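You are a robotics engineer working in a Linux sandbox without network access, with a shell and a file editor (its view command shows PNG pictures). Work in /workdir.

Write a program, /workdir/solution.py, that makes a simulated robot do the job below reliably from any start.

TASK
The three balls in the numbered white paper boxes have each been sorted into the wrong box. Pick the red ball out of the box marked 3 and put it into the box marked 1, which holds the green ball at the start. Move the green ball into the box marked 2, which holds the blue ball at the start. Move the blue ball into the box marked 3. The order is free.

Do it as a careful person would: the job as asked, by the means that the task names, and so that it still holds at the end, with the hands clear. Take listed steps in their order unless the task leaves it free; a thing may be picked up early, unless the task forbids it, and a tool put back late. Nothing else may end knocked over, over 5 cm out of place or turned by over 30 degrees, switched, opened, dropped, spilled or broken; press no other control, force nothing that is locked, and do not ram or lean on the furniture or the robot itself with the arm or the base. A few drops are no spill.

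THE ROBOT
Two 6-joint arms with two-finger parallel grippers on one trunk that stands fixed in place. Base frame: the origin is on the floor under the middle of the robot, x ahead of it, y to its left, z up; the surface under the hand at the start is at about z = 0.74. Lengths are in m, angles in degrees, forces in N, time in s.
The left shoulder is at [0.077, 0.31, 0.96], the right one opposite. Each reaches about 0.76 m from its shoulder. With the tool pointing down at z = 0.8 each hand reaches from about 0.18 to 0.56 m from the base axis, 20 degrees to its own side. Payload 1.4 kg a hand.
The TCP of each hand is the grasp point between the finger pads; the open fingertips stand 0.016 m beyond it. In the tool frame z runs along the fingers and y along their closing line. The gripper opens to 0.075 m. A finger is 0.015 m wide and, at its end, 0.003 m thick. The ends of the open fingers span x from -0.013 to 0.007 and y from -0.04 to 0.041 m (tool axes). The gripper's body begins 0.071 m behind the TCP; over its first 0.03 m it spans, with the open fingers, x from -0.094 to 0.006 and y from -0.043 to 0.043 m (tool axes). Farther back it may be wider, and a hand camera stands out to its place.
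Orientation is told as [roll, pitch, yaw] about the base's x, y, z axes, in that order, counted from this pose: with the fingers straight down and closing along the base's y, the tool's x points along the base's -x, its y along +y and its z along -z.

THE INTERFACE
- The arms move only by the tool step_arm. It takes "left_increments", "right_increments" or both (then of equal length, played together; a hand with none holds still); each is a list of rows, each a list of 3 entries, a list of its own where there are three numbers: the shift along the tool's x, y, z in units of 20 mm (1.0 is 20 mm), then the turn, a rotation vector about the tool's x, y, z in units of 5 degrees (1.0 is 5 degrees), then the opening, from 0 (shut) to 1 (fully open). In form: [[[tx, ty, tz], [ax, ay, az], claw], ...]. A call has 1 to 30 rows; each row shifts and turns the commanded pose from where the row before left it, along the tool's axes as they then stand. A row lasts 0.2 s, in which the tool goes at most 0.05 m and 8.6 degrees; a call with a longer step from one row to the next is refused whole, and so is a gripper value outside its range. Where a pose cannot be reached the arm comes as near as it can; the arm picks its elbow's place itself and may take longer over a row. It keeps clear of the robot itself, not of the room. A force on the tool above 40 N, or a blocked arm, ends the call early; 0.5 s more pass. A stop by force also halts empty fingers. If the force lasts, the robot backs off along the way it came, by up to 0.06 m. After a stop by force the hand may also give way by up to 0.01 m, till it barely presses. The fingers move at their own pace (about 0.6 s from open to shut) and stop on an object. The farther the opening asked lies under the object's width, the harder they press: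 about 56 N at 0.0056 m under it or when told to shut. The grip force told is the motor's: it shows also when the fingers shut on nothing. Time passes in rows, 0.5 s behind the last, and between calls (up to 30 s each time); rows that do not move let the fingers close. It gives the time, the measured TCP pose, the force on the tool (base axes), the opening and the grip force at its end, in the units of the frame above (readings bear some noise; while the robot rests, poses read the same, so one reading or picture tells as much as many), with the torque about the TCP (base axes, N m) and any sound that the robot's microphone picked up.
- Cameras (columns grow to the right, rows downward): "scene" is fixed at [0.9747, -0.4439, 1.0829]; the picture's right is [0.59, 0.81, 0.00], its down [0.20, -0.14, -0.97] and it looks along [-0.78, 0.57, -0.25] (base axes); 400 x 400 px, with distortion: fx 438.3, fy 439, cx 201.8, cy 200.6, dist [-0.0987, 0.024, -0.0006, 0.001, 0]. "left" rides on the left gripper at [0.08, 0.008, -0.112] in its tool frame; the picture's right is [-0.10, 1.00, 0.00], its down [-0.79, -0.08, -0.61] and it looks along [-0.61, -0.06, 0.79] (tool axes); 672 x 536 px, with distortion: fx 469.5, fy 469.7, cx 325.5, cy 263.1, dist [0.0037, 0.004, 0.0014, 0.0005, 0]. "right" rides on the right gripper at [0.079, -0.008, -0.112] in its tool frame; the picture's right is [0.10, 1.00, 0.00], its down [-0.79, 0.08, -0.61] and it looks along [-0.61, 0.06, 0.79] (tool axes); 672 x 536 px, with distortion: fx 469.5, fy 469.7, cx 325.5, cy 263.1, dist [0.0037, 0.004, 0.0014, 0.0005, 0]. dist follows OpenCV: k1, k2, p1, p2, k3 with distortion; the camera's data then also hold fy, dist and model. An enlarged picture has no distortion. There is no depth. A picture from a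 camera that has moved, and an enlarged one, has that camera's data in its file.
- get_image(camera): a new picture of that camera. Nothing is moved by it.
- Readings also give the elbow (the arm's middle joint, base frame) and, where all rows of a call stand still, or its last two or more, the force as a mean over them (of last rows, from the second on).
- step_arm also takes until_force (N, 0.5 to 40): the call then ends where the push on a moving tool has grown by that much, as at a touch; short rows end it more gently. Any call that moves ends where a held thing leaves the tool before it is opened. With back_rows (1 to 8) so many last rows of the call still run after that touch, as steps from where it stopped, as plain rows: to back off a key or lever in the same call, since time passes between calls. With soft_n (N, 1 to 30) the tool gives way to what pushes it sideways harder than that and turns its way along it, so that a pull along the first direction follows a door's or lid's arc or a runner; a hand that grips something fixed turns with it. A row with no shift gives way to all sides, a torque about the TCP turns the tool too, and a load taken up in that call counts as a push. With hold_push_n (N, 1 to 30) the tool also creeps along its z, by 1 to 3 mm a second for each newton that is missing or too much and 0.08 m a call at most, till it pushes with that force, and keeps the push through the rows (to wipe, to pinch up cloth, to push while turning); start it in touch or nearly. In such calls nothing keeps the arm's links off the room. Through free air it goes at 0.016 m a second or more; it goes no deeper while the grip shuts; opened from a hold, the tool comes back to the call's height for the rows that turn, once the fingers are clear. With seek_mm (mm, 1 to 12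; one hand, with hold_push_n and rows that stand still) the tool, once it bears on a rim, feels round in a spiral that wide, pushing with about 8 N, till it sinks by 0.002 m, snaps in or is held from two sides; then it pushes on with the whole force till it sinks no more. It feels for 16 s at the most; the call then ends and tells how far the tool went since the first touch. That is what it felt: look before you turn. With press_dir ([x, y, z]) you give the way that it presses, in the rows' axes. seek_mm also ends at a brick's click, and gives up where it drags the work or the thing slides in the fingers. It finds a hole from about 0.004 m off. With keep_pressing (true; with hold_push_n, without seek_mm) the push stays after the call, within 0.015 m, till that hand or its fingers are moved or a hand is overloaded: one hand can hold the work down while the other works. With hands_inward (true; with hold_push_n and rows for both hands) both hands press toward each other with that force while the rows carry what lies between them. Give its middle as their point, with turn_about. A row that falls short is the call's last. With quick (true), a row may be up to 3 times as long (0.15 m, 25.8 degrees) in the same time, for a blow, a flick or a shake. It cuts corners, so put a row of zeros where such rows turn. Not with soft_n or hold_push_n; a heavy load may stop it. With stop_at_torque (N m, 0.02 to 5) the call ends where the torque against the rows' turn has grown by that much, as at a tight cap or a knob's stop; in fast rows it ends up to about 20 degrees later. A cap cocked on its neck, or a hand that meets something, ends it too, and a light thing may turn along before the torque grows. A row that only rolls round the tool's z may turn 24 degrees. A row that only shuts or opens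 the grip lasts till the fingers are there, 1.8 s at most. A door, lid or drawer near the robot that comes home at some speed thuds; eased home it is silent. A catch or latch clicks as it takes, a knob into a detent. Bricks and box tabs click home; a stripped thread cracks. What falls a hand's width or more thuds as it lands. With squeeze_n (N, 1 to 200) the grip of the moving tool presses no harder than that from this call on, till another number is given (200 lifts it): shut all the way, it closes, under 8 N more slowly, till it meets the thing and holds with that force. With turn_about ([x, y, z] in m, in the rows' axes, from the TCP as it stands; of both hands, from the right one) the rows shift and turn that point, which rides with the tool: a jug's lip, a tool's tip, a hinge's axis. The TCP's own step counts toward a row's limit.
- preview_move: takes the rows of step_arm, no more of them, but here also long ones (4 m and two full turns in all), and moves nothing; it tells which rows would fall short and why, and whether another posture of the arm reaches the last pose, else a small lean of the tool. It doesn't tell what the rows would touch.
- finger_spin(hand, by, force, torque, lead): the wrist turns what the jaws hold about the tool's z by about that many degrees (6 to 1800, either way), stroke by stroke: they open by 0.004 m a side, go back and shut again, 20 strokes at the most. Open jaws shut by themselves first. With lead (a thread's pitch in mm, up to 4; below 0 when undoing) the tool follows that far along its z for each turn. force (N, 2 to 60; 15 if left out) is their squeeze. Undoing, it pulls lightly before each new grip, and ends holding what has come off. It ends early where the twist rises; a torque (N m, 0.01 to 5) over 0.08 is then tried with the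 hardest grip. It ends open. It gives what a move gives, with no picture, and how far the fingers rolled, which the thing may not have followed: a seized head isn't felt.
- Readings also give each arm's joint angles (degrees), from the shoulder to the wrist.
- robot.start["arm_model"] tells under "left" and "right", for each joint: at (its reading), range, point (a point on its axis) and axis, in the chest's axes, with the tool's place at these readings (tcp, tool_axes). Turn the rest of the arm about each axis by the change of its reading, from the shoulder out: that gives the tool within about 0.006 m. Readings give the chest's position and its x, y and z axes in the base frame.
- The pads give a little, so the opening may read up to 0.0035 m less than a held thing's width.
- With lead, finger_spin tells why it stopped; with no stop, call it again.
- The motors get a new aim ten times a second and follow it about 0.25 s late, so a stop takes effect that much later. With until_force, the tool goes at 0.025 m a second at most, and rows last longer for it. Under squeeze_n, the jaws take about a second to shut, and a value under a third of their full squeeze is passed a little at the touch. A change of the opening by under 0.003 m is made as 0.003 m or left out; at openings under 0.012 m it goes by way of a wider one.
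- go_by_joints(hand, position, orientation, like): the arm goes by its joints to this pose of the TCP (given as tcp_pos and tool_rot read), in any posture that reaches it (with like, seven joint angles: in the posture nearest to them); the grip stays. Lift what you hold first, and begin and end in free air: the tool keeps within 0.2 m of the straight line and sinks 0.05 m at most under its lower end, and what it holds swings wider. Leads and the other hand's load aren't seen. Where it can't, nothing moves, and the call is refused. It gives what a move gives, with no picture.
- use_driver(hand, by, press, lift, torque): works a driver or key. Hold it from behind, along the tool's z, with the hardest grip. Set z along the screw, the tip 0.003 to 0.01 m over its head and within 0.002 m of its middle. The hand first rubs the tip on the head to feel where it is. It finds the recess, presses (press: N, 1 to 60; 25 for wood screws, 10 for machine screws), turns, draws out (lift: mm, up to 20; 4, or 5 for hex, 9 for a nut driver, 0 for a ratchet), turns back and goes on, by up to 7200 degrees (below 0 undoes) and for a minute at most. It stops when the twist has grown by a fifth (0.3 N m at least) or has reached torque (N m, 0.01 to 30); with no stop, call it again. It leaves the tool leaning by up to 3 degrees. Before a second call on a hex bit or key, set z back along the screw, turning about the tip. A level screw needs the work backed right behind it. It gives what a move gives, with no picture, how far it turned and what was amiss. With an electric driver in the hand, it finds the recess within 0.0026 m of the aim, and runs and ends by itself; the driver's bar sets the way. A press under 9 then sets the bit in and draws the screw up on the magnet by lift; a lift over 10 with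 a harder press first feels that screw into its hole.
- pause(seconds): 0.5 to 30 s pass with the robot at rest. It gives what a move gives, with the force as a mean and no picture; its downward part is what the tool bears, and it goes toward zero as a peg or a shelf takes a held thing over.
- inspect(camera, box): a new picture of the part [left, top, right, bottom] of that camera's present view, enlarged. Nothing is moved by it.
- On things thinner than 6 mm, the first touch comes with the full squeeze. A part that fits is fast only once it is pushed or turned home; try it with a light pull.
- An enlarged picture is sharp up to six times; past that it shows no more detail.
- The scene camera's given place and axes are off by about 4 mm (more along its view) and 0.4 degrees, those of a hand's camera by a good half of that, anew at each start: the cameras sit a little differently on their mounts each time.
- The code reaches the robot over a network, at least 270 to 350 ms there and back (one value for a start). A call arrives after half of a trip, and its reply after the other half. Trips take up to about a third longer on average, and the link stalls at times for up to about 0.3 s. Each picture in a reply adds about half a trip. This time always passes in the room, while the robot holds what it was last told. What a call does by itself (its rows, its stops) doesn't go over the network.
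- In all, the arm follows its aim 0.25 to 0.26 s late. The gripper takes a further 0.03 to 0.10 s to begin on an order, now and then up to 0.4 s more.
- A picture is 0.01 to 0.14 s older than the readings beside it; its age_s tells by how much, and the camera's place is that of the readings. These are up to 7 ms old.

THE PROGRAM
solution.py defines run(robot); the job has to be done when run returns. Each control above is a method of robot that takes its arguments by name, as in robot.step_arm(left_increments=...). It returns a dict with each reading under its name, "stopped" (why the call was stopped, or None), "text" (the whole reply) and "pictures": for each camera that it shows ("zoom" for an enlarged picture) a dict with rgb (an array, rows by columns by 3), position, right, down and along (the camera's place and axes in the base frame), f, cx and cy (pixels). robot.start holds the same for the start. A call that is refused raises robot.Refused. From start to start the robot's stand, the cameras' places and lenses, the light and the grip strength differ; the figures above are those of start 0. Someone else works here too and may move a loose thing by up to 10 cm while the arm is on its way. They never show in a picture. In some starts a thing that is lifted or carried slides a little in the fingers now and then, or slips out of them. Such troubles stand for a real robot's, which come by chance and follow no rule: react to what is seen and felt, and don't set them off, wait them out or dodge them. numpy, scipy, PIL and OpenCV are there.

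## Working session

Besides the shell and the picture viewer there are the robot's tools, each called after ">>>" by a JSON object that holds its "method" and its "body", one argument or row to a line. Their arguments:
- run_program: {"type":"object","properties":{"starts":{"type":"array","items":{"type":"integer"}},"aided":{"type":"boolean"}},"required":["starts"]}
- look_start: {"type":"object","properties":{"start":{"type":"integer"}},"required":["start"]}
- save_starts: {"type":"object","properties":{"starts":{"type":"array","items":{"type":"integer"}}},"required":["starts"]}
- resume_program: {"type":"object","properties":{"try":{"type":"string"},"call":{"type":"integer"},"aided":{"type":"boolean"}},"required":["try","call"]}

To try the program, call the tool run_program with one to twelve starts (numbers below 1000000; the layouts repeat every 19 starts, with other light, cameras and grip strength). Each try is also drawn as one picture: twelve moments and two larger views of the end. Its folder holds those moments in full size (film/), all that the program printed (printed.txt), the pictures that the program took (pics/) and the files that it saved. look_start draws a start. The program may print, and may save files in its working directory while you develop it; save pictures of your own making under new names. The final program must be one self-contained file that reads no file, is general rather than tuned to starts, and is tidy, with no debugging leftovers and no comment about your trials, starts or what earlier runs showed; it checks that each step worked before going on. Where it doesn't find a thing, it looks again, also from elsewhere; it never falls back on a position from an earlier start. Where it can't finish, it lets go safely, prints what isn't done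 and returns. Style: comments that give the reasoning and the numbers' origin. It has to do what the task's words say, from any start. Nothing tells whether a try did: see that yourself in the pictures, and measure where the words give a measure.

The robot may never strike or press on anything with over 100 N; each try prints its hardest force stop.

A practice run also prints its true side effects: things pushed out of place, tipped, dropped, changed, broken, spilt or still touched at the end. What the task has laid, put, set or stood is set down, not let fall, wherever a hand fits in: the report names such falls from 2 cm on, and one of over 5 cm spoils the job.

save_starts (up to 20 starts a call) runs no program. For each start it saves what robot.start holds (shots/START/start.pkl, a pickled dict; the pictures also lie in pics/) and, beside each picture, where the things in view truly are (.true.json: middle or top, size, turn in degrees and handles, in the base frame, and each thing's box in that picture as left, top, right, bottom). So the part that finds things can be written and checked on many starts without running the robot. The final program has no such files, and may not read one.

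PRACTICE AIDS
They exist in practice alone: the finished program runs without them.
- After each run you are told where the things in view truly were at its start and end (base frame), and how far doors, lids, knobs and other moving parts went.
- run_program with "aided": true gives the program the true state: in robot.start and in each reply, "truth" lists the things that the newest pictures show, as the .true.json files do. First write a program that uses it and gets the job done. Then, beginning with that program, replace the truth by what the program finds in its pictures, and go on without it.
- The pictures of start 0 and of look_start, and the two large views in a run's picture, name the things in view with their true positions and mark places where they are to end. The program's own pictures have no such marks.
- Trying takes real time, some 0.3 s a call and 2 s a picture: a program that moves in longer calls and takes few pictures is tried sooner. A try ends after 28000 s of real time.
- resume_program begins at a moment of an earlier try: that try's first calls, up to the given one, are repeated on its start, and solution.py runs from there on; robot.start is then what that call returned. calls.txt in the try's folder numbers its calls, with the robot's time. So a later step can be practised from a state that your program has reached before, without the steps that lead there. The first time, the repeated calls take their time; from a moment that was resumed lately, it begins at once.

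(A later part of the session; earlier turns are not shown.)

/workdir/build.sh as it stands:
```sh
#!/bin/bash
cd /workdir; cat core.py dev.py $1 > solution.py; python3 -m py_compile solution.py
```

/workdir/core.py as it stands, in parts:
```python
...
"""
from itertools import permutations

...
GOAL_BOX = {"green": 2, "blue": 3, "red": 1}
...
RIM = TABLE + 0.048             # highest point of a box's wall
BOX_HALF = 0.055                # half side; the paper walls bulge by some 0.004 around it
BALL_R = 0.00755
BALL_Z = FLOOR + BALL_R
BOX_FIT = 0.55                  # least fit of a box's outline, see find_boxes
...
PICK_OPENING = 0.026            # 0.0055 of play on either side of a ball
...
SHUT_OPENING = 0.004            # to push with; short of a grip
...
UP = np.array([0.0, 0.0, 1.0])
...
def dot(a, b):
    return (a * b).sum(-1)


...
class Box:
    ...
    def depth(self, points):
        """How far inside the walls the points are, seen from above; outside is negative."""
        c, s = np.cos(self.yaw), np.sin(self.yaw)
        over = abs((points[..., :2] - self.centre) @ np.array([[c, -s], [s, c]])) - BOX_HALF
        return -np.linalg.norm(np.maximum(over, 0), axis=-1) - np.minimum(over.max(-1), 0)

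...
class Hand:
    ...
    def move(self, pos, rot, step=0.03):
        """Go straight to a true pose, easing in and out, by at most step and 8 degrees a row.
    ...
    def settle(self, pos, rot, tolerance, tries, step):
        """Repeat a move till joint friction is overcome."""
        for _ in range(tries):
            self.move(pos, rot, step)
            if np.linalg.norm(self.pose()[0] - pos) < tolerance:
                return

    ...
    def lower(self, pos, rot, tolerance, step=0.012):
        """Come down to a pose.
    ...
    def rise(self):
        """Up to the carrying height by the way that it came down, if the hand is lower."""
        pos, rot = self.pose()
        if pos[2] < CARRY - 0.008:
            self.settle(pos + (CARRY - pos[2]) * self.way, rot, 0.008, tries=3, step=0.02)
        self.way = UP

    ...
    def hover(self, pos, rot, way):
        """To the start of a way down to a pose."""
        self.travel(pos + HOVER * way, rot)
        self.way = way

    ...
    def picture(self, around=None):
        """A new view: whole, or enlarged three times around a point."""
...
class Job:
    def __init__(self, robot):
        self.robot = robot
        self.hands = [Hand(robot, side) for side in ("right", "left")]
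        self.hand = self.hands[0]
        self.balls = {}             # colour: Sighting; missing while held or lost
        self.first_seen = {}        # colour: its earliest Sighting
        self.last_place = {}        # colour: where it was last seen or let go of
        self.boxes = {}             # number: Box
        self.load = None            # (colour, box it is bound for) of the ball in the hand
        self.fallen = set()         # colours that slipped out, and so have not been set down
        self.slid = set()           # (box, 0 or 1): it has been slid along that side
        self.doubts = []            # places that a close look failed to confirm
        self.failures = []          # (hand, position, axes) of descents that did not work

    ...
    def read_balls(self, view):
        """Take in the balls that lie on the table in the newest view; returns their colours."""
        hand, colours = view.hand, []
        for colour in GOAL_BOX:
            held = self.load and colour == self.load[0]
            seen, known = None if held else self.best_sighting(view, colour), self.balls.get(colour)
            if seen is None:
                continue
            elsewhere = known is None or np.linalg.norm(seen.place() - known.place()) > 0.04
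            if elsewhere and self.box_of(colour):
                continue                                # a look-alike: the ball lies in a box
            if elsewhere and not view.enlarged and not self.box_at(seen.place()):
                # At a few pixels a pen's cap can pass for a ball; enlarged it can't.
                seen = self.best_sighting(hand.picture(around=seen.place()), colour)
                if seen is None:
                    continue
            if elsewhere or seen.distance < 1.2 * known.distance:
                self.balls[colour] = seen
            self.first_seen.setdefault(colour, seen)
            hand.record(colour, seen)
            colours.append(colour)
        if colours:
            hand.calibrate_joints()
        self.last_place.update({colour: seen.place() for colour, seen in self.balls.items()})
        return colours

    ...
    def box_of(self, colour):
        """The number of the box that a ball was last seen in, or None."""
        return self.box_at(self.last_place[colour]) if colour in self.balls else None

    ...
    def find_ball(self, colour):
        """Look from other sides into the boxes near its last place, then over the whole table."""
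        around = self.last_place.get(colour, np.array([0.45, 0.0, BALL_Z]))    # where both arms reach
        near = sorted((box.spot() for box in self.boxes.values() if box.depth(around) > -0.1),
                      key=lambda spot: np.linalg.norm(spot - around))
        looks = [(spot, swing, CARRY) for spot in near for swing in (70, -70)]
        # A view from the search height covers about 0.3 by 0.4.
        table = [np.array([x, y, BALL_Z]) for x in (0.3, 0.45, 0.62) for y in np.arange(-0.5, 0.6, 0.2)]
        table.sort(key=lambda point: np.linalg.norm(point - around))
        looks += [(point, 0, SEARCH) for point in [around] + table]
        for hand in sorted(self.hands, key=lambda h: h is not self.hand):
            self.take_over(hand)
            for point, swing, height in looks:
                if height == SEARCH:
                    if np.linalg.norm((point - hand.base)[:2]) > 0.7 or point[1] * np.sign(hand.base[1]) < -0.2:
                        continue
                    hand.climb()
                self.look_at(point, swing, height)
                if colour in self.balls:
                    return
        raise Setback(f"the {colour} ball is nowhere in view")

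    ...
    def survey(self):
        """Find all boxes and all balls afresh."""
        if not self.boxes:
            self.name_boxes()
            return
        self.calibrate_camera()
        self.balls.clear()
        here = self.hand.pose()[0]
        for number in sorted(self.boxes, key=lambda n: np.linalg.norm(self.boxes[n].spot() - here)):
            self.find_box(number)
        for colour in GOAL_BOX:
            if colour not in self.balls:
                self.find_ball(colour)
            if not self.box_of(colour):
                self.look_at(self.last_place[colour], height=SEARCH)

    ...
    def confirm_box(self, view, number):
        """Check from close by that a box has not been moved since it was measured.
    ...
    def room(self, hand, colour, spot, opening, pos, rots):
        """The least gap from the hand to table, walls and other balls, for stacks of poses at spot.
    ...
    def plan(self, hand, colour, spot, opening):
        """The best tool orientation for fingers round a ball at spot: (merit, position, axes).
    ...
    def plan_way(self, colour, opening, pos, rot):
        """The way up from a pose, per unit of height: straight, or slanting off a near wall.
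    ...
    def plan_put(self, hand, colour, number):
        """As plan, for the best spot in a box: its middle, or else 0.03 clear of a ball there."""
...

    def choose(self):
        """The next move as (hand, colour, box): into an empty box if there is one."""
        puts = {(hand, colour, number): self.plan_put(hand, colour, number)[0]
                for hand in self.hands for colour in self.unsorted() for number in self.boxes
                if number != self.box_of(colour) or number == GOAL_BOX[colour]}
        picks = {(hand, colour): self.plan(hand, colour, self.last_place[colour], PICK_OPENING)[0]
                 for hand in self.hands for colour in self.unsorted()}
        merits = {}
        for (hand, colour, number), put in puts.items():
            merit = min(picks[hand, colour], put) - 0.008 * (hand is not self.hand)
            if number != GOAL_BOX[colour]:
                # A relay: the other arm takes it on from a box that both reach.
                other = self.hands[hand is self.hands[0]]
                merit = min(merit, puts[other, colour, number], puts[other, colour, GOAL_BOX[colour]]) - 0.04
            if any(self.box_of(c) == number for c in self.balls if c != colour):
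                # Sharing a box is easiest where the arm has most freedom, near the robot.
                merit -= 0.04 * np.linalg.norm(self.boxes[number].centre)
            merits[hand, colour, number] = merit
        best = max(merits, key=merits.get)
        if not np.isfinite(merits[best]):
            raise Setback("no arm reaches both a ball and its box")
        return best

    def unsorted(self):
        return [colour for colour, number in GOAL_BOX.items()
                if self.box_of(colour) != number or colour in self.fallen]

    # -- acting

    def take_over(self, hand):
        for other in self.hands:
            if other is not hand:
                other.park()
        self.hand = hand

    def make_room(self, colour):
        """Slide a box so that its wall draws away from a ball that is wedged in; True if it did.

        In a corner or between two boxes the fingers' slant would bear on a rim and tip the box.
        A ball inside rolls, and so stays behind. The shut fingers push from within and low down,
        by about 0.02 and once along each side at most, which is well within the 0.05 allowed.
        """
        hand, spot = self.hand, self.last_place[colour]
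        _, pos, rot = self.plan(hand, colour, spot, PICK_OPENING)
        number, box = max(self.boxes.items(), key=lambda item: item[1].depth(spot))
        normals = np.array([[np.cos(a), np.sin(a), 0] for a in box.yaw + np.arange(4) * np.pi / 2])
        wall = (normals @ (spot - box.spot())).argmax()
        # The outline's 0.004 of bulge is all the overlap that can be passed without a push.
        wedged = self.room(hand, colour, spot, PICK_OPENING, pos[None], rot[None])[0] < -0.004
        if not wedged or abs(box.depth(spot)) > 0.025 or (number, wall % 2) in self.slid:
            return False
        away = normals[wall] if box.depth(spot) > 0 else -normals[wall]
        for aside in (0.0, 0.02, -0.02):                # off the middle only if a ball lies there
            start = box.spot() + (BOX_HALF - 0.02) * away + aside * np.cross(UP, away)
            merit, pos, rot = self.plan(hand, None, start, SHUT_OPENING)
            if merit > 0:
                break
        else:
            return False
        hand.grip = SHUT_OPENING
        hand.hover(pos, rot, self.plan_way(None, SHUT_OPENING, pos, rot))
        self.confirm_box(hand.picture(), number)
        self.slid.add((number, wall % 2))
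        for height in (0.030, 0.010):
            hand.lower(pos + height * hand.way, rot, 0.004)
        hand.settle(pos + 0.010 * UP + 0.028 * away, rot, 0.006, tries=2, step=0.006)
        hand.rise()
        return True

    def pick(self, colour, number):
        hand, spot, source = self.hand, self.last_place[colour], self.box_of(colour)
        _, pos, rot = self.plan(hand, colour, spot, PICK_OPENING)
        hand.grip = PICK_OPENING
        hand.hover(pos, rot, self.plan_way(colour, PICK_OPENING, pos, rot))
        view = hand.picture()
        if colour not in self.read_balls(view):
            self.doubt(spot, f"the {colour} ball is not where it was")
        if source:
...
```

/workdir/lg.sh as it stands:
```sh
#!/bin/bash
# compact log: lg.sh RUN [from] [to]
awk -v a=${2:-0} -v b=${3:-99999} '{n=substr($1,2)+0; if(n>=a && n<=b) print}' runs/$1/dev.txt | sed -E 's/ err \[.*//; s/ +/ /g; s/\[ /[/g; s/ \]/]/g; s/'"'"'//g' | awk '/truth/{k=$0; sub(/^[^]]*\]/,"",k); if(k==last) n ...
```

>>> {"method": "run_program", "body": {
  "starts": [1,8,9,10,11,13],
  "aided": true
}}

```text
start 1: the program ran to its end; ended at 1999 s after 1182 calls; force stops 0; side effects: ball was let fall 3 cm into its place; picture: runs/018_start1/film.png
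truly, at the start (base frame, m): ball middle [0.57, 0.06, 0.749], turned -90.0 degrees; paper box middle [0.572, -0.116, 0.763], turned -90.0 degrees; ball middle [0.57, -0.12, 0.749], turned -90.0 degrees; paper box middle [0.432, -0.035, 0.764], turned -90.0 degrees; ball middle [0.43, -0.03, 0.749], turned -90.0 degrees; paper box middle [0.573, 0.055, 0.764], turned -90.0 degrees; pen button middle [0.654, 0.147, 0.745], slid to -0.0 (shut 0.0, open 0.006); large gear wheel middle [0.672, -0.335, 0.825], turned -90.0 degrees
truly, at the end (base frame, m): ball middle [0.565, 0.058, 0.749], turned -90.0 degrees; paper box middle [0.573, -0.116, 0.763], turned -90.0 degrees; ball middle [0.527, 0.019, 0.749], turned -63.0 degrees; paper box middle [0.432, -0.035, 0.764], turned -90.0 degrees; ball middle [0.43, -0.03, 0.749], turned -90.0 degrees; paper box middle [0.566, 0.051, 0.764], turned -91.0 degrees
truly, parts that move: pen button slides from 0 (shut) to 6 (open) mm: -0 at the start, -0 to -0 on the way, -0 at the end
Setback: test drop
Not done: green ball into box 2, blue ball into box 3, red ball into box 1

start 8: the program ran to its end; ended at 407 s after 250 calls; force stops 0; side effects: none; picture: runs/018_start8/film.png
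truly, at the start (base frame, m): ball middle [0.52, 0.06, 0.749], turned -90.0 degrees; paper box middle [0.522, -0.116, 0.763], turned -90.0 degrees; ball middle [0.52, -0.12, 0.749], turned -90.0 degrees; paper box middle [0.382, -0.035, 0.764], turned -90.0 degrees; ball middle [0.38, -0.03, 0.749], turned -90.0 degrees; paper box middle [0.523, 0.055, 0.764], turned -90.0 degrees; pen button middle [0.604, 0.147, 0.745], slid to -0.0 (shut 0.0, open 0.006); ballpoint pen middle [0.659, 0.163, 0.745], turned 108.0 degrees; plastic bag middle [0.634, -0.374, 0.886]; insulating tape roll middle [0.663, -0.202, 0.749], turned -90.0 degrees
truly, at the end (base frame, m): ball middle [0.521, -0.121, 0.749], turned -67.0 degrees; paper box middle [0.523, -0.116, 0.763], turned -90.0 degrees; ball middle [0.358, -0.03, 0.749], turned -41.0 degrees; paper box middle [0.359, -0.035, 0.764], turned -92.0 degrees; ball middle [0.525, 0.053, 0.749], turned -65.0 degrees; paper box middle [0.526, 0.056, 0.764], turned -90.0 degrees; plastic bag middle [0.634, -0.374, 0.886]; five-hole strut middle [0.646, -0.525, 0.826], turned 10.0 degrees; pen button middle [0.604, 0.147, 0.745], slid to -0.0 (shut 0.0, open 0.006)
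truly, parts that move: pen button slides from 0 (shut) to 6 (open) mm: -0 at the start, -0 to -0 on the way, -0 at the end; control key slides from 0 (shut) to 3 (open) mm: -0 at the start, -0 to -0 on the way, -0 at the end; function key slides from 0 (shut) to 3 (open) mm: -0 at the start, -0 to -0 on the way, -0 at the end; shift key slides from 0 (shut) to 3 (open) mm: -0 at the start, -0 to -0 on the way, -0 at the end; alt key slides from 0 (shut) to 3 (open) mm: -0 at the start, -0 to -0 on the way, -0 at the end
Setback: test drop
Setback: the green ball is not where it was
Done: each ball was seen in its box.

start 9: the program ran to its end; ended at 421 s after 275 calls; force stops 0; side effects: box was pushed out of place; picture: runs/018_start9/film.png
truly, at the start (base frame, m): ball middle [0.57, 0.06, 0.749], turned -90.0 degrees; paper box middle [0.572, -0.116, 0.763], turned -90.0 degrees; ball middle [0.57, -0.12, 0.749], turned -90.0 degrees; paper box middle [0.432, -0.035, 0.764], turned -90.0 degrees; ball middle [0.43, -0.03, 0.749], turned -90.0 degrees; paper box middle [0.573, 0.055, 0.764], turned -90.0 degrees; pen button middle [0.654, 0.147, 0.745], slid to -0.0 (shut 0.0, open 0.006)
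truly, at the end (base frame, m): ball middle [0.568, -0.122, 0.749], turned -90.0 degrees; paper box middle [0.571, -0.122, 0.763], turned -86.0 degrees; ball middle [0.449, -0.029, 0.749], turned -23.0 degrees; paper box middle [0.409, -0.044, 0.764], turned -76.0 degrees; ball middle [0.466, 0.055, 0.749], turned -86.0 degrees; paper box middle [0.513, 0.043, 0.764], turned -94.0 degrees; plastic bag middle [0.684, -0.374, 0.886]
truly, parts that move: pen button slides from 0 (shut) to 6 (open) mm: -0 at the start, -0 to -0 on the way, -0 at the end
Setback: test drop
Setback: box 3 is not where it was
Setback: the fingers missed the green ball
Setback: box 3 is not where it was
Done: each ball was seen in its box.

start 10: the program ran to its end; ended at 280 s after 179 calls; force stops 0; side effects: none; picture: runs/018_start10/film.png
truly, at the start (base frame, m): paper box middle [0.522, -0.166, 0.763], turned -90.0 degrees; ball middle [0.52, -0.17, 0.749], turned -90.0 degrees; paper box middle [0.382, -0.085, 0.764], turned -90.0 degrees; ball middle [0.38, -0.08, 0.749], turned -90.0 degrees; paper box middle [0.523, 0.005, 0.764], turned -90.0 degrees
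truly, at the end (base frame, m): ball middle [0.522, -0.17, 0.749], turned 155.0 degrees; paper box middle [0.523, -0.167, 0.763], turned -90.0 degrees; ball middle [0.379, -0.119, 0.749], turned 129.0 degrees; paper box middle [0.383, -0.086, 0.764], turned -90.0 degrees; ball middle [0.544, -0.015, 0.749], turned -76.0 degrees; paper box middle [0.55, -0.016, 0.764], turned -67.0 degrees; plastic bag middle [0.634, -0.424, 0.886]
truly, parts that move: pen button slides from 0 (shut) to 6 (open) mm: -0 at the start, -0 to -0 on the way, -0 at the end; control key slides from 0 (shut) to 3 (open) mm: -0 at the start, -0 to -0 on the way, -0 at the end; shift key slides from 0 (shut) to 3 (open) mm: -0 at the start, -0 to -0 on the way, -0 at the end; function key slides from 0 (shut) to 3 (open) mm: -0 at the start, -0 to -0 on the way, -0 at the end
Setback: test drop
Done: each ball was seen in its box.

start 11: the program ran to its end; ended at 321 s after 197 calls; force stops 0; side effects: none; picture: runs/018_start11/film.png
truly, at the start (base frame, m): ball middle [0.47, 0.06, 0.749], turned -90.0 degrees; paper box middle [0.472, -0.116, 0.763], turned -90.0 degrees; ball middle [0.47, -0.12, 0.749], turned -90.0 degrees; paper box middle [0.332, -0.035, 0.764], turned -90.0 degrees; ball middle [0.33, -0.03, 0.749], turned -90.0 degrees; paper box middle [0.473, 0.055, 0.764], turned -90.0 degrees; large gear wheel middle [0.572, -0.335, 0.825], turned -90.0 degrees; plastic bag middle [0.584, -0.374, 0.886]; insulating tape roll middle [0.613, -0.202, 0.749], turned -90.0 degrees; whiteboard marker middle [0.642, -0.271, 0.749], turned -76.0 degrees
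truly, at the end (base frame, m): ball middle [0.474, -0.117, 0.749], turned -55.0 degrees; paper box middle [0.473, -0.116, 0.763], turned -90.0 degrees; ball middle [0.333, -0.028, 0.749], turned 19.0 degrees; paper box middle [0.333, -0.035, 0.764], turned -90.0 degrees; ball middle [0.508, 0.041, 0.749], turned -161.0 degrees; paper box middle [0.51, 0.047, 0.764], turned -105.0 degrees; plastic bag middle [0.584, -0.374, 0.886]; large gear wheel middle [0.572, -0.335, 0.825], turned -90.0 degrees; five-hole strut middle [0.595, -0.509, 0.826], turned 7.0 degrees; five-hole strut middle [0.596, -0.525, 0.826], turned 10.0 degrees; insulating tape roll middle [0.613, -0.202, 0.749], turned -90.0 degrees; whiteboard marker middle [0.642, -0.271, 0.749], turned -76.0 degrees; sorting tray middle [0.677, -0.478, 0.84], turned -86.0 degrees
truly, parts that move: pen button slides from 0 (shut) to 6 (open) mm: -0 at the start, -0 to -0 on the way, -0 at the end; control key slides from 0 (shut) to 3 (open) mm: -0 at the start, -0 to -0 on the way, -0 at the end
Setback: test drop
Done: each ball was seen in its box.

start 13: the program ran to its end; ended at 352 s after 224 calls; force stops 0; side effects: none; picture: runs/018_start13/film.png
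truly, at the start (base frame, m): ball middle [0.57, 0.06, 0.749], turned -90.0 degrees; paper box middle [0.572, -0.116, 0.763], turned -90.0 degrees; ball middle [0.57, -0.12, 0.749], turned -90.0 degrees; paper box middle [0.432, -0.035, 0.764], turned -90.0 degrees; ball middle [0.43, -0.03, 0.749], turned -90.0 degrees; paper box middle [0.573, 0.055, 0.764], turned -90.0 degrees
truly, at the end (base frame, m): ball middle [0.573, -0.12, 0.749], turned -103.0 degrees; paper box middle [0.573, -0.116, 0.763], turned -90.0 degrees; ball middle [0.41, -0.032, 0.749], turned -72.0 degrees; paper box middle [0.408, -0.034, 0.764], turned -88.0 degrees; ball middle [0.578, 0.067, 0.749], turned -76.0 degrees; paper box middle [0.574, 0.055, 0.764], turned -90.0 degrees; plastic bag middle [0.684, -0.374, 0.886]
truly, parts that move: pen button slides from 0 (shut) to 6 (open) mm: -0 at the start, -0 to -0 on the way, -0 at the end; control key slides from 0 (shut) to 3 (open) mm: -0 at the start, -0 to -0 on the way, -0 at the end; shift key slides from 0 (shut) to 3 (open) mm: -0 at the start, -0 to -0 on the way, -0 at the end
Setback: test drop
Done: each ball was seen in its box.
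```

```bash
cd /workdir && ./lg.sh 018_start1 | grep -E "CHOOSE|grip|STOP|PRINT|SLID|STRAY|WAY" | cut -c1-150 | head -14; for r in 018_start9 018_start10 018_start11; do echo == $r; ./lg.sh $r 40 | grep -E "CHOOSE|grip|STOP|PRINT|SLID|STRAY|WAY|truth" | awk '/truth/{n=0; k=""; for(i=3;i<=NF;i++) if($i ~ /^p/) k=k" "$i; if(k==last) next; last=k} {print}' | cut -c1-150 | awk '/WAY \[0. 0. 100/||/CHOOSE.*(red|blue)/||/grip 0.022/{next}{print}'; done
```

```text
[19 23.6] CHOOSE right (green, 2)
[19 23.6] WAY [0. 0. 100.] room [12.] [0. -16. 9.8]
[33 49.5] grip 0.0 w 14.0 f 16.8 pos [563. -119.3 759.1] F [-2.0, -0.6, 2.8]
[35 52.8] STRAY green [525.1 22.2 749.5]
[44 65.7] grip 0.03 w 30.0 f 0.1 pos [521.9 20.3 803.6] F [0.6, -1.0, -0.4]
[45 68.3] grip 0.0 w 0.0 f 0.1 pos [521.9 20.1 803.5] F [-3.4, -2.0, 0.1]
[45 68.3] PRINT Setback: test drop
[47 70.9] grip 0.022 w 22.0 f 0.1 pos [522. 20.2 803.7] F [1.3, 0.5, 0.9]
[135 214.8] CHOOSE left (red, 1)
[160 253.0] CHOOSE right (red, 1)
[253 415.0] CHOOSE left (red, 1)
[275 448.6] CHOOSE right (red, 1)
[368 609.9] CHOOSE left (red, 1)
[390 643.8] CHOOSE right (red, 1)
== 018_start9
[42 65.2] grip 0.03 w 29.9 f 0.0 pos [527.1 97.2 809.8] F [-2.1, -1.5, 1.3]
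[43 67.4] grip 0.0 w 0.0 f 20.7 pos [527.3 97.5 808.7] F [0.4, 0.5, 1.1]
[43 67.4] PRINT Setback: test drop
[50 76.7] truth b(570,60,749) p(572,-116,763)+0 b(532,103,749) p(432,-35,764)+0 b(430,-30,749) p(573,55,764)+0
[77 118.0] grip 0.0 w 13.8 f 19.9 pos [566.9 55.5 759.8] F [4.7, 4.0, 1.9]
[84 129.5] truth b(568,-117,808) p(572,-116,763)+0 b(533,103,749) p(432,-35,764)+0 b(430,-30,749) p(574,56,764)+0
[119 184.7] grip 0.0 w 13.9 f 16.5 pos [424.1 -32.7 760.4] F [-4.0, -2.5, 3.3]
[136 213.0] truth b(569,-117,749) p(572,-116,763)+0 b(532,103,749) p(432,-35,764)+0 b(582,69,749) p(573,56,764)+0
[148 229.0] CHOOSE right (green, 2)
[148 229.0] WAY [10. -17.3 100.] room [-20.6] [0. -44. 80.7]
[152 236.6] PRINT Setback: box 3 is not where it was
[169 260.9] CHOOSE right (green, 2)
[169 260.9] WAY [20. -34.6 100.] room [-18.6] [0. -44. 80.7]
[177 273.2] truth b(569,-117,749) p(572,-116,763)+0 b(532,103,749) p(432,-35,764)+0 b(582,69,751) p(573,56,765)+0
[183 279.7] truth b(569,-117,749) p(572,-116,763)+0 b(523,105,749) p(432,-35,764)+0 b(522,68,749) p(567,56,772)-1
[185 284.5] grip 0.0 w 0.0 f 33.1 pos [532.1 92.8 757.7] F [-3.2, -3.7, 4.6]
[185 284.5] PRINT Setback: the fingers missed the green ball
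[192 296.1] truth b(568,-122,749) p(571,-122,763)+4 b(496,99,749) p(432,-35,764)+0 b(495,63,749) p(543,51,764)-2
[206 314.7] CHOOSE right (green, 2)
[206 314.7] WAY [10. -17.3 100.] room [-19.2] [0. -40. 92.7]
[210 322.4] PRINT Setback: box 3 is not where it was
[226 345.5] CHOOSE right (green, 2)
[226 345.5] WAY [20. -34.6 100.] room [-19.1] [-0. -42. 92.7]
[234 357.7] truth b(568,-122,749) p(571,-122,763)+4 b(493,99,749) p(432,-36,764)+1 b(493,63,749) p(539,53,768)+0
[237 361.3] truth b(568,-122,749) p(571,-122,763)+4 b(489,103,750) p(425,-37,764)+4 b(490,63,750) p(532,55,779)+2
[241 369.2] grip 0.0 w 13.9 f 17.0 pos [492.9 93.2 759.] F [5.5, 2.4, 5.5]
[248 381.8] truth b(568,-122,749) p(571,-122,763)+4 b(432,-33,804) p(408,-43,764)+14 b(465,55,749) p(512,42,764)-4
[258 397.2] truth b(568,-122,749) p(571,-122,763)+4 b(449,-29,749) p(409,-44,764)+14 b(466,55,749) p(513,43,764)-4
[275 421.3] PRINT Done: each ball was seen in its box.
== 018_start10
[40 63.3] grip 0.03 w 30.0 f 0.1 pos [557.8 54.4 807.8] F [-6.4, -5.3, -0.3]
[41 65.7] grip 0.0 w 0.0 f 0.0 pos [559.7 56.9 808.2] F [-2.7, -1.5, 0.5]
[41 65.7] PRINT Setback: test drop
[48 75.3] truth b(527,2,749) p(523,-167,763)+0 b(566,-6,749) p(382,-85,764)+0 b(380,-80,749) p(548,-14,764)+23
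[73 113.8] grip 0.0 w 13.8 f 16.7 pos [518.7 5.7 760.4] F [1.3, 0.1, 1.9]
[80 125.0] truth b(522,-168,810) p(523,-167,763)+0 b(567,-7,749) p(382,-85,764)+0 b(380,-80,749) p(550,-16,764)+23
[99 151.7] CHOOSE right (green, 2)
[113 176.7] grip 0.0 w 13.8 f 16.4 pos [561.4 -6.8 759.5] F [-9.0, -5.9, 3.2]
[115 180.2] WAY [17.3 10. 100.] room [11.2] [0. 0. 90.5]
[120 189.1] truth p(523,-167,763)+0 b(388,-114,802) p(382,-85,764)+0 b(380,-80,749) p(550,-17,764)+23
[152 237.3] grip 0.0 w 13.8 f 16.0 pos [375.4 -77.5 760.4] F [-5.2, -2.4, 4.9]
[159 248.5] truth p(523,-167,763)+0 b(379,-119,749) p(383,-86,764)+0 b(545,-14,812) p(550,-17,764)+23
[169 264.6] truth p(523,-167,763)+0 b(379,-119,749) p(383,-86,764)+0 b(544,-15,749) p(550,-16,764)+23
[179 279.5] PRINT Done: each ball was seen in its box.
== 018_start11
[40 65.2] grip 0.03 w 30.0 f 0.1 pos [510.7 15.4 803.1] F [2.8, 2.5, -1.3]
[41 67.7] grip 0.0 w 0.0 f 0.1 pos [511.9 15.6 802.9] F [0.1, -0.2, -1.5]
[41 67.7] PRINT Setback: test drop
[47 76.0] truth b(522,54,749) p(473,-116,763)+0 b(519,13,749) p(332,-35,764)+0 b(330,-30,749) p(479,53,764)-3
[55 86.0] WAY [-40. 0. 100.] room [-1.4] [-0. -40. -2.8]
[68 107.9] truth b(522,54,749) p(473,-116,763)+0 b(519,13,749) p(332,-35,764)+0 b(330,-30,749) p(480,53,764)-3
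[70 112.2] grip 0.0 w 13.9 f 16.0 pos [517.6 55.8 759.] F [-10.1, -8.7, 5.2]
[76 122.7] truth b(475,-116,812) p(473,-116,763)+0 b(526,14,749) p(332,-35,764)+0 b(330,-30,749) p(485,54,764)-2
[108 174.9] grip 0.0 w 13.9 f 15.6 pos [324.1 -30.1 760.3] F [-4.4, -3.9, 3.9]
[115 186.8] truth b(474,-117,749) p(473,-116,763)+0 b(526,14,749) p(333,-35,764)+0 b(480,56,805) p(485,54,764)-2
[126 205.0] truth b(474,-117,749) p(473,-116,763)+0 b(525,13,749) p(333,-35,764)+0 b(483,55,749) p(485,53,764)-2
[134 215.2] CHOOSE right (green, 2)
[134 215.2] WAY [-17.3 10. 100.] room [10.6] [0. -42. -2.]
[143 234.7] SLID (green,)
[147 240.7] truth b(474,-117,749) p(473,-116,763)+0 b(537,12,749) p(333,-35,764)+0 b(498,56,749) p(502,55,764)-8
[156 252.1] CHOOSE right (green, 2)
[156 252.1] WAY [-10. 17.3 100.] room [-12.6] [0. -40. -26.9]
[165 267.0] truth b(474,-117,749) p(473,-116,763)+0 b(538,11,749) p(333,-35,764)+0 b(499,56,749) p(503,55,764)-8
[168 270.8] truth b(474,-117,749) p(473,-116,763)+0 b(542,1,749) p(333,-35,764)+0 b(509,45,749) p(510,49,764)-13
[170 275.1] grip 0.0 w 13.9 f 16.2 pos [533.7 11.3 759.5] F [2.0, 2.6, 2.4]
[176 285.8] truth b(474,-117,749) p(473,-116,763)+0 b(331,-28,812) p(333,-35,764)+0 b(508,41,749) p(510,47,764)-15
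[197 321.0] PRINT Done: each ball was seen in its box.
```

```bash
cd /workdir && python3 - <<'EOF'
s=open("core.py").read()
def rep(a,b,n=1):
    global s
    assert s.count(a)==n,(a,s.count(a))
    s=s.replace(a,b)

a=s.index("    def make_room(self")
b=s.index("    def pick(self")
s=s[:a]+'''    def make_room(self, colour):
        """Slide a box so that its wall draws away from a ball that is wedged in; True if it did.

        In a corner or between two boxes the fingers' slant would bear on a rim and tip the box.
        A ball inside rolls, and so stays behind. The shut fingers push from within and low down,
        by about 0.02 and once along each side at most, which is well within the 0.05 allowed.
        """
        hand, spot = self.hand, self.last_place[colour]
        _, pos, rot = self.plan(hand, colour, spot, PICK_OPENING)
        if self.room(hand, colour, spot, PICK_OPENING, pos[None], rot[None])[0] > -BULGE:
            return False
        merit, push = self.plan_slide(hand, colour)
        if merit < -2 * BULGE:
            return False
        number, side, pos, rot, away = push
        hand.grip = SHUT_OPENING
        hand.hover(pos, rot, self.plan_way(None, SHUT_OPENING, pos, rot))
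        self.confirm_box(hand.picture(), number)
        self.slid.add((number, side))
        for height in (0.030, 0.010):
            hand.lower(pos + height * hand.way, rot, 0.004)
        hand.settle(pos + 0.010 * UP + 0.028 * away, rot, 0.008, tries=2, step=0.015)
        hand.rise()
        return True

'''+s[b:]

a=s.index("    def choose(self")
b=s.index("        merits = {}")
s=s[:a]+'''    def plan_slide(self, hand, colour):
        """The best way for shut fingers to push a near wall away from a ball: (merit, push)."""
        spot, plans = self.last_place[colour], [(-np.inf, None)]
        for (number, box), wall in product(self.boxes.items(), range(4)):
            normal = Rotation.from_rotvec((box.yaw + wall * np.pi / 2) * UP).apply([1, 0, 0])
            near = abs(box.depth(spot)) < 0.02 and dot(normal, spot - box.spot()) > BOX_HALF - 0.02
            if near and (number, wall % 2) not in self.slid:
                away = normal if box.depth(spot) > 0 else -normal
                for aside in (0.0, 0.02, -0.02):        # a push off the middle turns the box a little
                    start = box.spot() + (BOX_HALF - 0.02) * away + aside * np.cross(UP, away)
                    merit, pos, rot = self.plan(hand, None, start, SHUT_OPENING)
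                    plans.append((min(merit, 0.0) - 0.1 * abs(aside), (number, wall % 2, pos, rot, away)))
        return max(plans, key=lambda plan: plan[0])

    def choose(self):
        """The next move as (hand, colour, box): into an empty box if there is one."""
        puts = {(hand, colour, number): self.plan_put(hand, colour, number)[0]
                for hand, colour, number in product(self.hands, self.movable(), self.boxes)
                if number != self.box_of(colour) or number == GOAL_BOX[colour]}
        picks = {(hand, colour): max(self.plan(hand, colour, self.last_place[colour], PICK_OPENING)[0],
                                     self.plan_slide(hand, colour)[0] - BULGE)
                 for hand, colour in product(self.hands, self.movable())}
        # The arms measure a little differently and could pass a close case back and forth, so a
        # change costs more each time.
        change = 0.008 * 3 ** self.changes
'''+s[b:]
rep("merit = min(picks[hand, colour], put) - 0.008 * (hand is not self.hand)","merit = min(picks[hand, colour], put) - change * (hand is not self.hand)")
rep('''                if self.box_of(colour) != number or colour in self.fallen]
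''','''                if self.box_of(colour) != number or colour in self.fallen]

    def movable(self):
        return [colour for colour in self.unsorted() if colour in self.balls]
''')
rep('''        """Find all boxes and all balls afresh."""''','''        """Find the boxes and balls afresh; a hidden ball is searched for once no other is left to move."""''')
rep('''        for colour in GOAL_BOX:
            if colour not in self.balls:
                self.find_ball(colour)
            if not self.box_of(colour):
''','''        while self.unsorted() and not self.movable():
            self.find_ball(self.unsorted()[0])
        for colour in self.movable():
            if not self.box_of(colour):
''')
rep('''                self.take_over(hand)
                return False
            if self.make_room''','''                self.take_over(hand)
                self.changes += 1
                return False
            self.changes = 0
            if self.make_room''')
rep('''        self.hand = self.hands[0]
''','''        self.hand = self.hands[0]
        self.changes = 0            # of arm, since the last move
''')
rep("from itertools import permutations","from itertools import permutations, product")
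rep('''BOX_HALF = 0.055                # half side; the paper walls bulge by some 0.004 around it
''','''BOX_HALF = 0.055                # half side
BULGE = 0.004                   # how far the paper walls stray from that square
''')
open("core.py","w").write(s)
EOF
./build.sh x6.py; awk 'length>120{print FILENAME": "FNR}' core.py
```

```text
(no output)
```

>>> {"method": "run_program", "body": {
  "starts": [1,9,11,4,0,17],
  "aided": true
}}

```text
start 1: the program ran to its end; ended at 823 s after 517 calls; force stops 0; side effects: box broken; box was pushed out of place; picture: runs/019_start1/film.png
truly, at the start (base frame, m): ball middle [0.57, 0.06, 0.749], turned -90.0 degrees; paper box middle [0.572, -0.116, 0.763], turned -90.0 degrees; ball middle [0.57, -0.12, 0.749], turned -90.0 degrees; paper box middle [0.432, -0.035, 0.764], turned -90.0 degrees; ball middle [0.43, -0.03, 0.749], turned -90.0 degrees; paper box middle [0.573, 0.055, 0.764], turned -90.0 degrees; pen button middle [0.654, 0.147, 0.745], slid to -0.0 (shut 0.0, open 0.006); large gear wheel middle [0.672, -0.335, 0.825], turned -90.0 degrees
truly, at the end (base frame, m): ball middle [0.568, -0.118, 0.749], turned -103.0 degrees; paper box middle [0.572, -0.117, 0.763], turned -90.0 degrees; ball middle [0.4, -0.05, 0.749], turned 106.0 degrees; paper box middle [0.405, -0.053, 0.764], turned -84.0 degrees; ball middle [0.488, 0.063, 0.749], turned -96.0 degrees; paper box middle [0.528, 0.027, 0.762], turned -103.0 degrees
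truly, parts that move: pen button slides from 0 (shut) to 6 (open) mm: -0 at the start, -0 to -0 on the way, -0 at the end
Setback: test drop
Setback: box 3 is not where it was
Setback: something is in the way of the left hand
Setback: box 3 is not where it was
Setback: the green ball has moved
Setback: the green ball has moved
Done: each ball was seen in its box.

start 9: the program ran to its end; ended at 2587 s after 1467 calls; force stops 0; side effects: box was pushed out of place; picture: runs/019_start9/film.png
truly, at the start (base frame, m): ball middle [0.57, 0.06, 0.749], turned -90.0 degrees; paper box middle [0.572, -0.116, 0.763], turned -90.0 degrees; ball middle [0.57, -0.12, 0.749], turned -90.0 degrees; paper box middle [0.432, -0.035, 0.764], turned -90.0 degrees; ball middle [0.43, -0.03, 0.749], turned -90.0 degrees; paper box middle [0.573, 0.055, 0.764], turned -90.0 degrees; pen button middle [0.654, 0.147, 0.745], slid to -0.0 (shut 0.0, open 0.006)
truly, at the end (base frame, m): ball middle [0.569, -0.117, 0.749], turned -104.0 degrees; paper box middle [0.572, -0.116, 0.763], turned -90.0 degrees; ball middle [0.474, 0.091, 0.749], turned 3.0 degrees; paper box middle [0.438, -0.022, 0.764], turned -81.0 degrees; ball middle [0.5, 0.062, 0.749], turned -53.0 degrees; paper box middle [0.539, 0.091, 0.764], turned -47.0 degrees
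truly, parts that move: pen button slides from 0 (shut) to 6 (open) mm: -0 at the start, -0 to -0 on the way, -0 at the end
Setback: test drop
Setback: the green ball is not where it was
Setback: the fingers missed the green ball
Setback: the green ball is nowhere in view
Setback: the green ball is nowhere in view
Setback: the green ball is nowhere in view
Setback: the green ball is nowhere in view
Setback: the green ball is nowhere in view
Setback: the green ball is nowhere in view
Setback: the green ball is nowhere in view
Setback: the green ball is nowhere in view
Setback: the green ball is nowhere in view
Not done: green ball into box 2

start 11: the program ran to its end; ended at 359 s after 228 calls; force stops 0; side effects: none; picture: runs/019_start11/film.png
truly, at the start (base frame, m): ball middle [0.47, 0.06, 0.749], turned -90.0 degrees; paper box middle [0.472, -0.116, 0.763], turned -90.0 degrees; ball middle [0.47, -0.12, 0.749], turned -90.0 degrees; paper box middle [0.332, -0.035, 0.764], turned -90.0 degrees; ball middle [0.33, -0.03, 0.749], turned -90.0 degrees; paper box middle [0.473, 0.055, 0.764], turned -90.0 degrees; large gear wheel middle [0.572, -0.335, 0.825], turned -90.0 degrees; plastic bag middle [0.584, -0.374, 0.886]; insulating tape roll middle [0.613, -0.202, 0.749], turned -90.0 degrees; whiteboard marker middle [0.642, -0.271, 0.749], turned -76.0 degrees
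truly, at the end (base frame, m): ball middle [0.467, -0.119, 0.749], turned -28.0 degrees; paper box middle [0.473, -0.116, 0.763], turned -90.0 degrees; ball middle [0.332, -0.055, 0.749], turned -36.0 degrees; paper box middle [0.331, -0.063, 0.764], turned -90.0 degrees; ball middle [0.493, -0.012, 0.749], turned -162.0 degrees; paper box middle [0.496, 0.029, 0.764], turned -92.0 degrees; plastic bag middle [0.584, -0.374, 0.886]; large gear wheel middle [0.572, -0.335, 0.825], turned -90.0 degrees; five-hole strut middle [0.595, -0.509, 0.826], turned 7.0 degrees; five-hole strut middle [0.596, -0.525, 0.826], turned 10.0 degrees; insulating tape roll middle [0.613, -0.202, 0.749], turned -90.0 degrees; whiteboard marker middle [0.642, -0.271, 0.749], turned -76.0 degrees; sorting tray middle [0.677, -0.478, 0.84], turned -86.0 degrees
truly, parts that move: pen button slides from 0 (shut) to 6 (open) mm: -0 at the start, -0 to -0 on the way, -0 at the end; control key slides from 0 (shut) to 3 (open) mm: -0 at the start, -0 to -0 on the way, -0 at the end; alt key slides from 0 (shut) to 3 (open) mm: -0 at the start, -0 to -0 on the way, -0 at the end
Setback: test drop
Done: each ball was seen in its box.

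start 4: the program ran to its end; ended at 850 s after 542 calls; force stops 0; side effects: box was pushed out of place; picture: runs/019_start4/film.png
truly, at the start (base frame, m): ball middle [0.52, 0.06, 0.749], turned -90.0 degrees; paper box middle [0.522, -0.116, 0.763], turned -90.0 degrees; ball middle [0.52, -0.12, 0.749], turned -90.0 degrees; paper box middle [0.382, -0.035, 0.764], turned -90.0 degrees; ball middle [0.38, -0.03, 0.749], turned -90.0 degrees; paper box middle [0.523, 0.055, 0.764], turned -90.0 degrees
truly, at the end (base frame, m): ball middle [0.443, -0.271, 0.749], turned -127.0 degrees; paper box middle [0.467, -0.223, 0.763], turned -88.0 degrees; ball middle [0.383, -0.031, 0.749], turned -96.0 degrees; paper box middle [0.382, -0.035, 0.764], turned -90.0 degrees; ball middle [0.522, 0.05, 0.749], turned -97.0 degrees; paper box middle [0.523, 0.056, 0.764], turned -90.0 degrees; plastic bag middle [0.634, -0.374, 0.886]; five-hole strut middle [0.646, -0.525, 0.826], turned 10.0 degrees
truly, parts that move: pen button slides from 0 (shut) to 6 (open) mm: -0 at the start, -0 to -0 on the way, -0 at the end; control key slides from 0 (shut) to 3 (open) mm: -0 at the start, -0 to -0 on the way, -0 at the end; shift key slides from 0 (shut) to 3 (open) mm: -0 at the start, -0 to -0 on the way, -0 at the end; function key slides from 0 (shut) to 3 (open) mm: -0 at the start, -0 to -0 on the way, -0 at the end; grave key slides from 0 (shut) to 3 (open) mm: -0 at the start, -0 to -0 on the way, -0 at the end; caps lock key slides from 0 (shut) to 3 (open) mm: -0 at the start, -0 to -0 on the way, -0 at the end
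Setback: test drop
Setback: the green ball is not where it was
Setback: the fingers missed the green ball
Setback: the green ball is not where it was
Setback: the fingers missed the green ball
Setback: the right hand has not reached the floor
Setback: something is in the way of the right hand
Setback: the green ball is not where it was
Setback: something is in the way of the right hand
Setback: something is in the way of the right hand
Setback: something is in the way of the right hand
Setback: the green ball is not where it was
Done: each ball was seen in its box.

start 0: the program ran to its end; ended at 374 s after 236 calls; force stops 0; side effects: none; picture: runs/019_start0/film.png
truly, at the start (base frame, m): ball middle [0.52, 0.06, 0.749], turned -90.0 degrees; paper box middle [0.522, -0.116, 0.763], turned -90.0 degrees; ball middle [0.52, -0.12, 0.749], turned -90.0 degrees; paper box middle [0.382, -0.035, 0.764], turned -90.0 degrees; ball middle [0.38, -0.03, 0.749], turned -90.0 degrees; paper box middle [0.523, 0.055, 0.764], turned -90.0 degrees; plastic bag middle [0.634, -0.374, 0.886]; insulating tape roll middle [0.663, -0.202, 0.749], turned -90.0 degrees; whiteboard marker middle [0.692, -0.271, 0.749], turned -76.0 degrees
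truly, at the end (base frame, m): ball middle [0.52, -0.121, 0.749], turned -63.0 degrees; paper box middle [0.523, -0.116, 0.763], turned -90.0 degrees; paper box middle [0.36, -0.035, 0.764], turned -89.0 degrees; paper box middle [0.524, 0.057, 0.764], turned -90.0 degrees; plastic bag middle [0.634, -0.374, 0.886]; five-hole strut middle [0.646, -0.525, 0.826], turned 10.0 degrees
truly, parts that move: escape key slides from 0 (shut) to 3 (open) mm: -0 at the start, -0 to -0 on the way, -0 at the end; control key slides from 0 (shut) to 3 (open) mm: -0 at the start, -0 to -0 on the way, -0 at the end; function key slides from 0 (shut) to 3 (open) mm: -0 at the start, -0 to -0 on the way, -0 at the end; shift key slides from 0 (shut) to 3 (open) mm: -0 at the start, -0 to -0 on the way, -0 at the end; caps lock key slides from 0 (shut) to 3 (open) mm: -0 at the start, -0 to -0 on the way, -0 at the end; tab key slides from 0 (shut) to 3 (open) mm: -0 at the start, -0 to -0 on the way, -0 at the end
Setback: test drop
Setback: the green ball is not where it was
Done: each ball was seen in its box.

start 17: the program ran to its end; ended at 361 s after 234 calls; force stops 0; side effects: none; picture: runs/019_start17/film.png
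truly, at the start (base frame, m): ball middle [0.52, 0.01, 0.749], turned -90.0 degrees; paper box middle [0.522, -0.166, 0.763], turned -90.0 degrees; ball middle [0.52, -0.17, 0.749], turned -90.0 degrees; paper box middle [0.382, -0.085, 0.764], turned -90.0 degrees; ball middle [0.38, -0.08, 0.749], turned -90.0 degrees; paper box middle [0.523, 0.005, 0.764], turned -90.0 degrees; large gear wheel middle [0.622, -0.385, 0.825], turned -90.0 degrees; insulating tape roll middle [0.663, -0.252, 0.749], turned -90.0 degrees; plastic bag middle [0.634, -0.424, 0.886]
truly, at the end (base frame, m): ball middle [0.52, -0.165, 0.749], turned -67.0 degrees; paper box middle [0.523, -0.166, 0.763], turned -90.0 degrees; ball middle [0.361, -0.08, 0.749], turned -65.0 degrees; paper box middle [0.362, -0.086, 0.764], turned -90.0 degrees; ball middle [0.522, 0.014, 0.749], turned -71.0 degrees; paper box middle [0.524, 0.008, 0.764], turned -90.0 degrees; large gear wheel middle [0.622, -0.385, 0.825], turned -90.0 degrees; plastic bag middle [0.634, -0.424, 0.886]; insulating tape roll middle [0.663, -0.252, 0.749], turned -90.0 degrees
truly, parts that move: pen button slides from 0 (shut) to 6 (open) mm: -0 at the start, -0 to -0 on the way, -0 at the end; control key slides from 0 (shut) to 3 (open) mm: -0 at the start, -0 to -0 on the way, -0 at the end
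Setback: test drop
Setback: the green ball is not where it was
Done: each ball was seen in its box.
```

```bash
cd /workdir && for r in 019_start4 019_start1 019_start11; do echo == $r; ./lg.sh $r 40 330 | grep -E "CHOOSE|grip|STOP|PRINT|SLID|STRAY|WAY|truth" | awk '/truth/{n=0; k=""; for(i=3;i<=NF;i++) if($i ~ /^p/) k=k" "$i; if(k==last) next; last=k} {print}' | cut -c1-150 | awk '/CHOOSE.*(red|blue)/{skip=1} /CHOOSE.*green/{skip=0} skip&&!/truth/{next} /grip 0.022/{next}{print}' | sed 's/truth //' | head -22; done
```

```text
== 019_start4
[40 59.8] grip 0.03 w 29.8 f 0.0 pos [476.5 -170.3 807.5] F [-0.7, -0.2, 0.3]
[41 62.1] grip 0.0 w 0.0 f 37.1 pos [475.5 -170. 807.5] F [-1.8, -0.2, 0.1]
[41 62.1] PRINT Setback: test drop
[47 69.7] b(520,60,749) p(523,-116,763)+0 b(477,-163,749) p(382,-35,764)+0 b(380,-30,749) p(523,55,764)+0
[127 192.7] b(521,-117,749) p(523,-116,763)+0 b(477,-163,749) p(382,-35,764)+0 b(522,50,749) p(523,56,764)+0
[143 217.1] CHOOSE right (green, 2)
[143 217.1] WAY [0. 0. 100.] room [10.] [0. 0. 2.]
[152 234.6] SLID (green,)
[156 239.5] b(496,-116,749) p(498,-116,763)+1 b(454,-163,749) p(382,-35,764)+0 b(522,50,749) p(523,56,764)+0
[172 265.0] CHOOSE right (green, 2)
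[172 265.0] WAY [0. 20. 100.] room [9.7] [0. 2. 87.7]
[182 286.6] SLID (green,)
[186 293.4] b(500,-137,749) p(504,-143,763)-6 b(454,-180,749) p(382,-35,764)+0 b(522,50,749) p(523,56,764)+0
[199 308.1] CHOOSE right (green, 2)
[199 308.1] WAY [34.6 20. 100.] room [-12.2] [0. -10. 5.8]
[203 316.1] PRINT Setback: the green ball is not where it was
[215 331.4] CHOOSE right (green, 2)
[215 331.4] WAY [20. 0. 100.] room [-14.6] [-0. 8. 46.1]
[224 345.5] b(487,-198,749) p(496,-152,763)-1 b(447,-198,749) p(382,-35,764)+0 b(522,50,749) p(523,56,764)+0
[227 348.8] b(485,-199,749) p(494,-153,763)-2 b(446,-198,749) p(382,-35,764)+0 b(522,50,749) p(523,56,764)+0
[229 353.6] grip 0.0 w 0.0 f 24.0 pos [449.2 -190.1 760.] F [3.4, 0.7, 3.7]
[229 353.6] PRINT Setback: the fingers missed the green ball
== 019_start1
[43 63.1] grip 0.03 w 30.0 f 0.1 pos [524.5 21.2 806.9] F [3.2, 2.7, 1.4]
[44 65.7] grip 0.0 w 0.0 f 0.1 pos [524.1 21. 806.7] F [1.9, 0.1, 0.7]
[44 65.7] PRINT Setback: test drop
[51 74.2] b(569,60,749) p(572,-117,763)+0 b(529,21,749) p(432,-35,764)+0 b(430,-30,749) p(572,55,764)-1
[129 191.0] b(568,-118,749) p(572,-117,763)+0 b(529,21,749) p(432,-35,764)+0 b(579,71,749) p(571,54,764)-1
[212 329.0] CHOOSE left (green, 2)
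[238 366.8] CHOOSE left (green, 2)
[238 366.8] WAY [20. 34.6 100.] room [2.9] [0. -12. 1.6]
[247 384.6] SLID (green,)
[251 389.6] b(568,-118,749) p(572,-117,763)+0 b(493,20,749) p(432,-35,764)+0 b(489,80,749) p(538,57,764)+3
[268 414.9] CHOOSE left (green, 2)
[268 414.9] WAY [20. 0. 100.] room [10.] [0. 2. 3.4]
[277 433.2] SLID (green,)
[281 439.0] b(568,-118,749) p(572,-117,763)+0 b(493,20,749) p(409,-33,764)+0 b(489,80,749) p(538,57,764)+3
[295 461.3] CHOOSE left (green, 2)
[295 461.3] WAY [0. 20. 100.] room [10.2] [0. -42. -81.5]
[300 469.1] PRINT Setback: box 3 is not where it was
[319 499.3] CHOOSE left (green, 2)
[319 499.3] WAY [10. 17.3 100.] room [10.5] [0. -42. -91.9]
[328 514.8] SLID (green,)
== 019_start11
[40 63.2] grip 0.03 w 30.0 f 0.0 pos [513.9 14.7 804.6] F [-0.6, 0.7, -0.1]
[41 65.8] grip 0.0 w 0.0 f 0.1 pos [514.1 14.5 804.6] F [-0.1, 0.5, -1.0]
[41 65.8] PRINT Setback: test drop
[48 75.4] b(506,11,749) p(473,-116,763)+0 b(522,12,749) p(332,-35,764)+0 b(330,-30,749) p(478,49,764)+5
[69 112.6] b(500,-9,749) p(473,-116,763)+0 b(516,-5,749) p(331,-63,764)+0 b(329,-53,749) p(468,27,764)+11
[123 193.9] CHOOSE right (green, 2)
[123 193.9] WAY [-20. 0. 100.] room [9.9] [0. -42. -2.9]
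[134 212.8] SLID (green,)
[138 219.0] b(511,-4,749) p(473,-116,763)+0 b(527,-4,749) p(331,-63,764)+0 b(478,32,749) p(487,34,764)+3
[157 245.3] b(516,-1,749) p(473,-116,763)+0 b(530,-8,749) p(331,-63,764)+0 b(486,-13,749) p(489,29,764)+0
[186 289.1] CHOOSE right (green, 2)
[186 289.1] WAY [-34.6 20. 100.] room [-3.1] [0. -44. -17.7]
[199 309.3] b(467,-119,749) p(473,-116,763)+0 b(532,-2,749) p(331,-63,764)+0 b(488,-12,749) p(492,29,764)-1
[201 313.9] grip 0.0 w 13.9 f 16.4 pos [525. 3.3 758.4] F [-7.7, -8.6, 3.7]
[203 317.7] WAY [0. 0. 100.] room [12.] [0. -12. 22.3]
[208 325.8] b(467,-119,749) p(473,-116,763)+0 b(331,-56,808) p(331,-63,764)+0 b(493,-12,749) p(496,29,764)-2
[228 359.1] PRINT Done: each ball was seen in its box.
```

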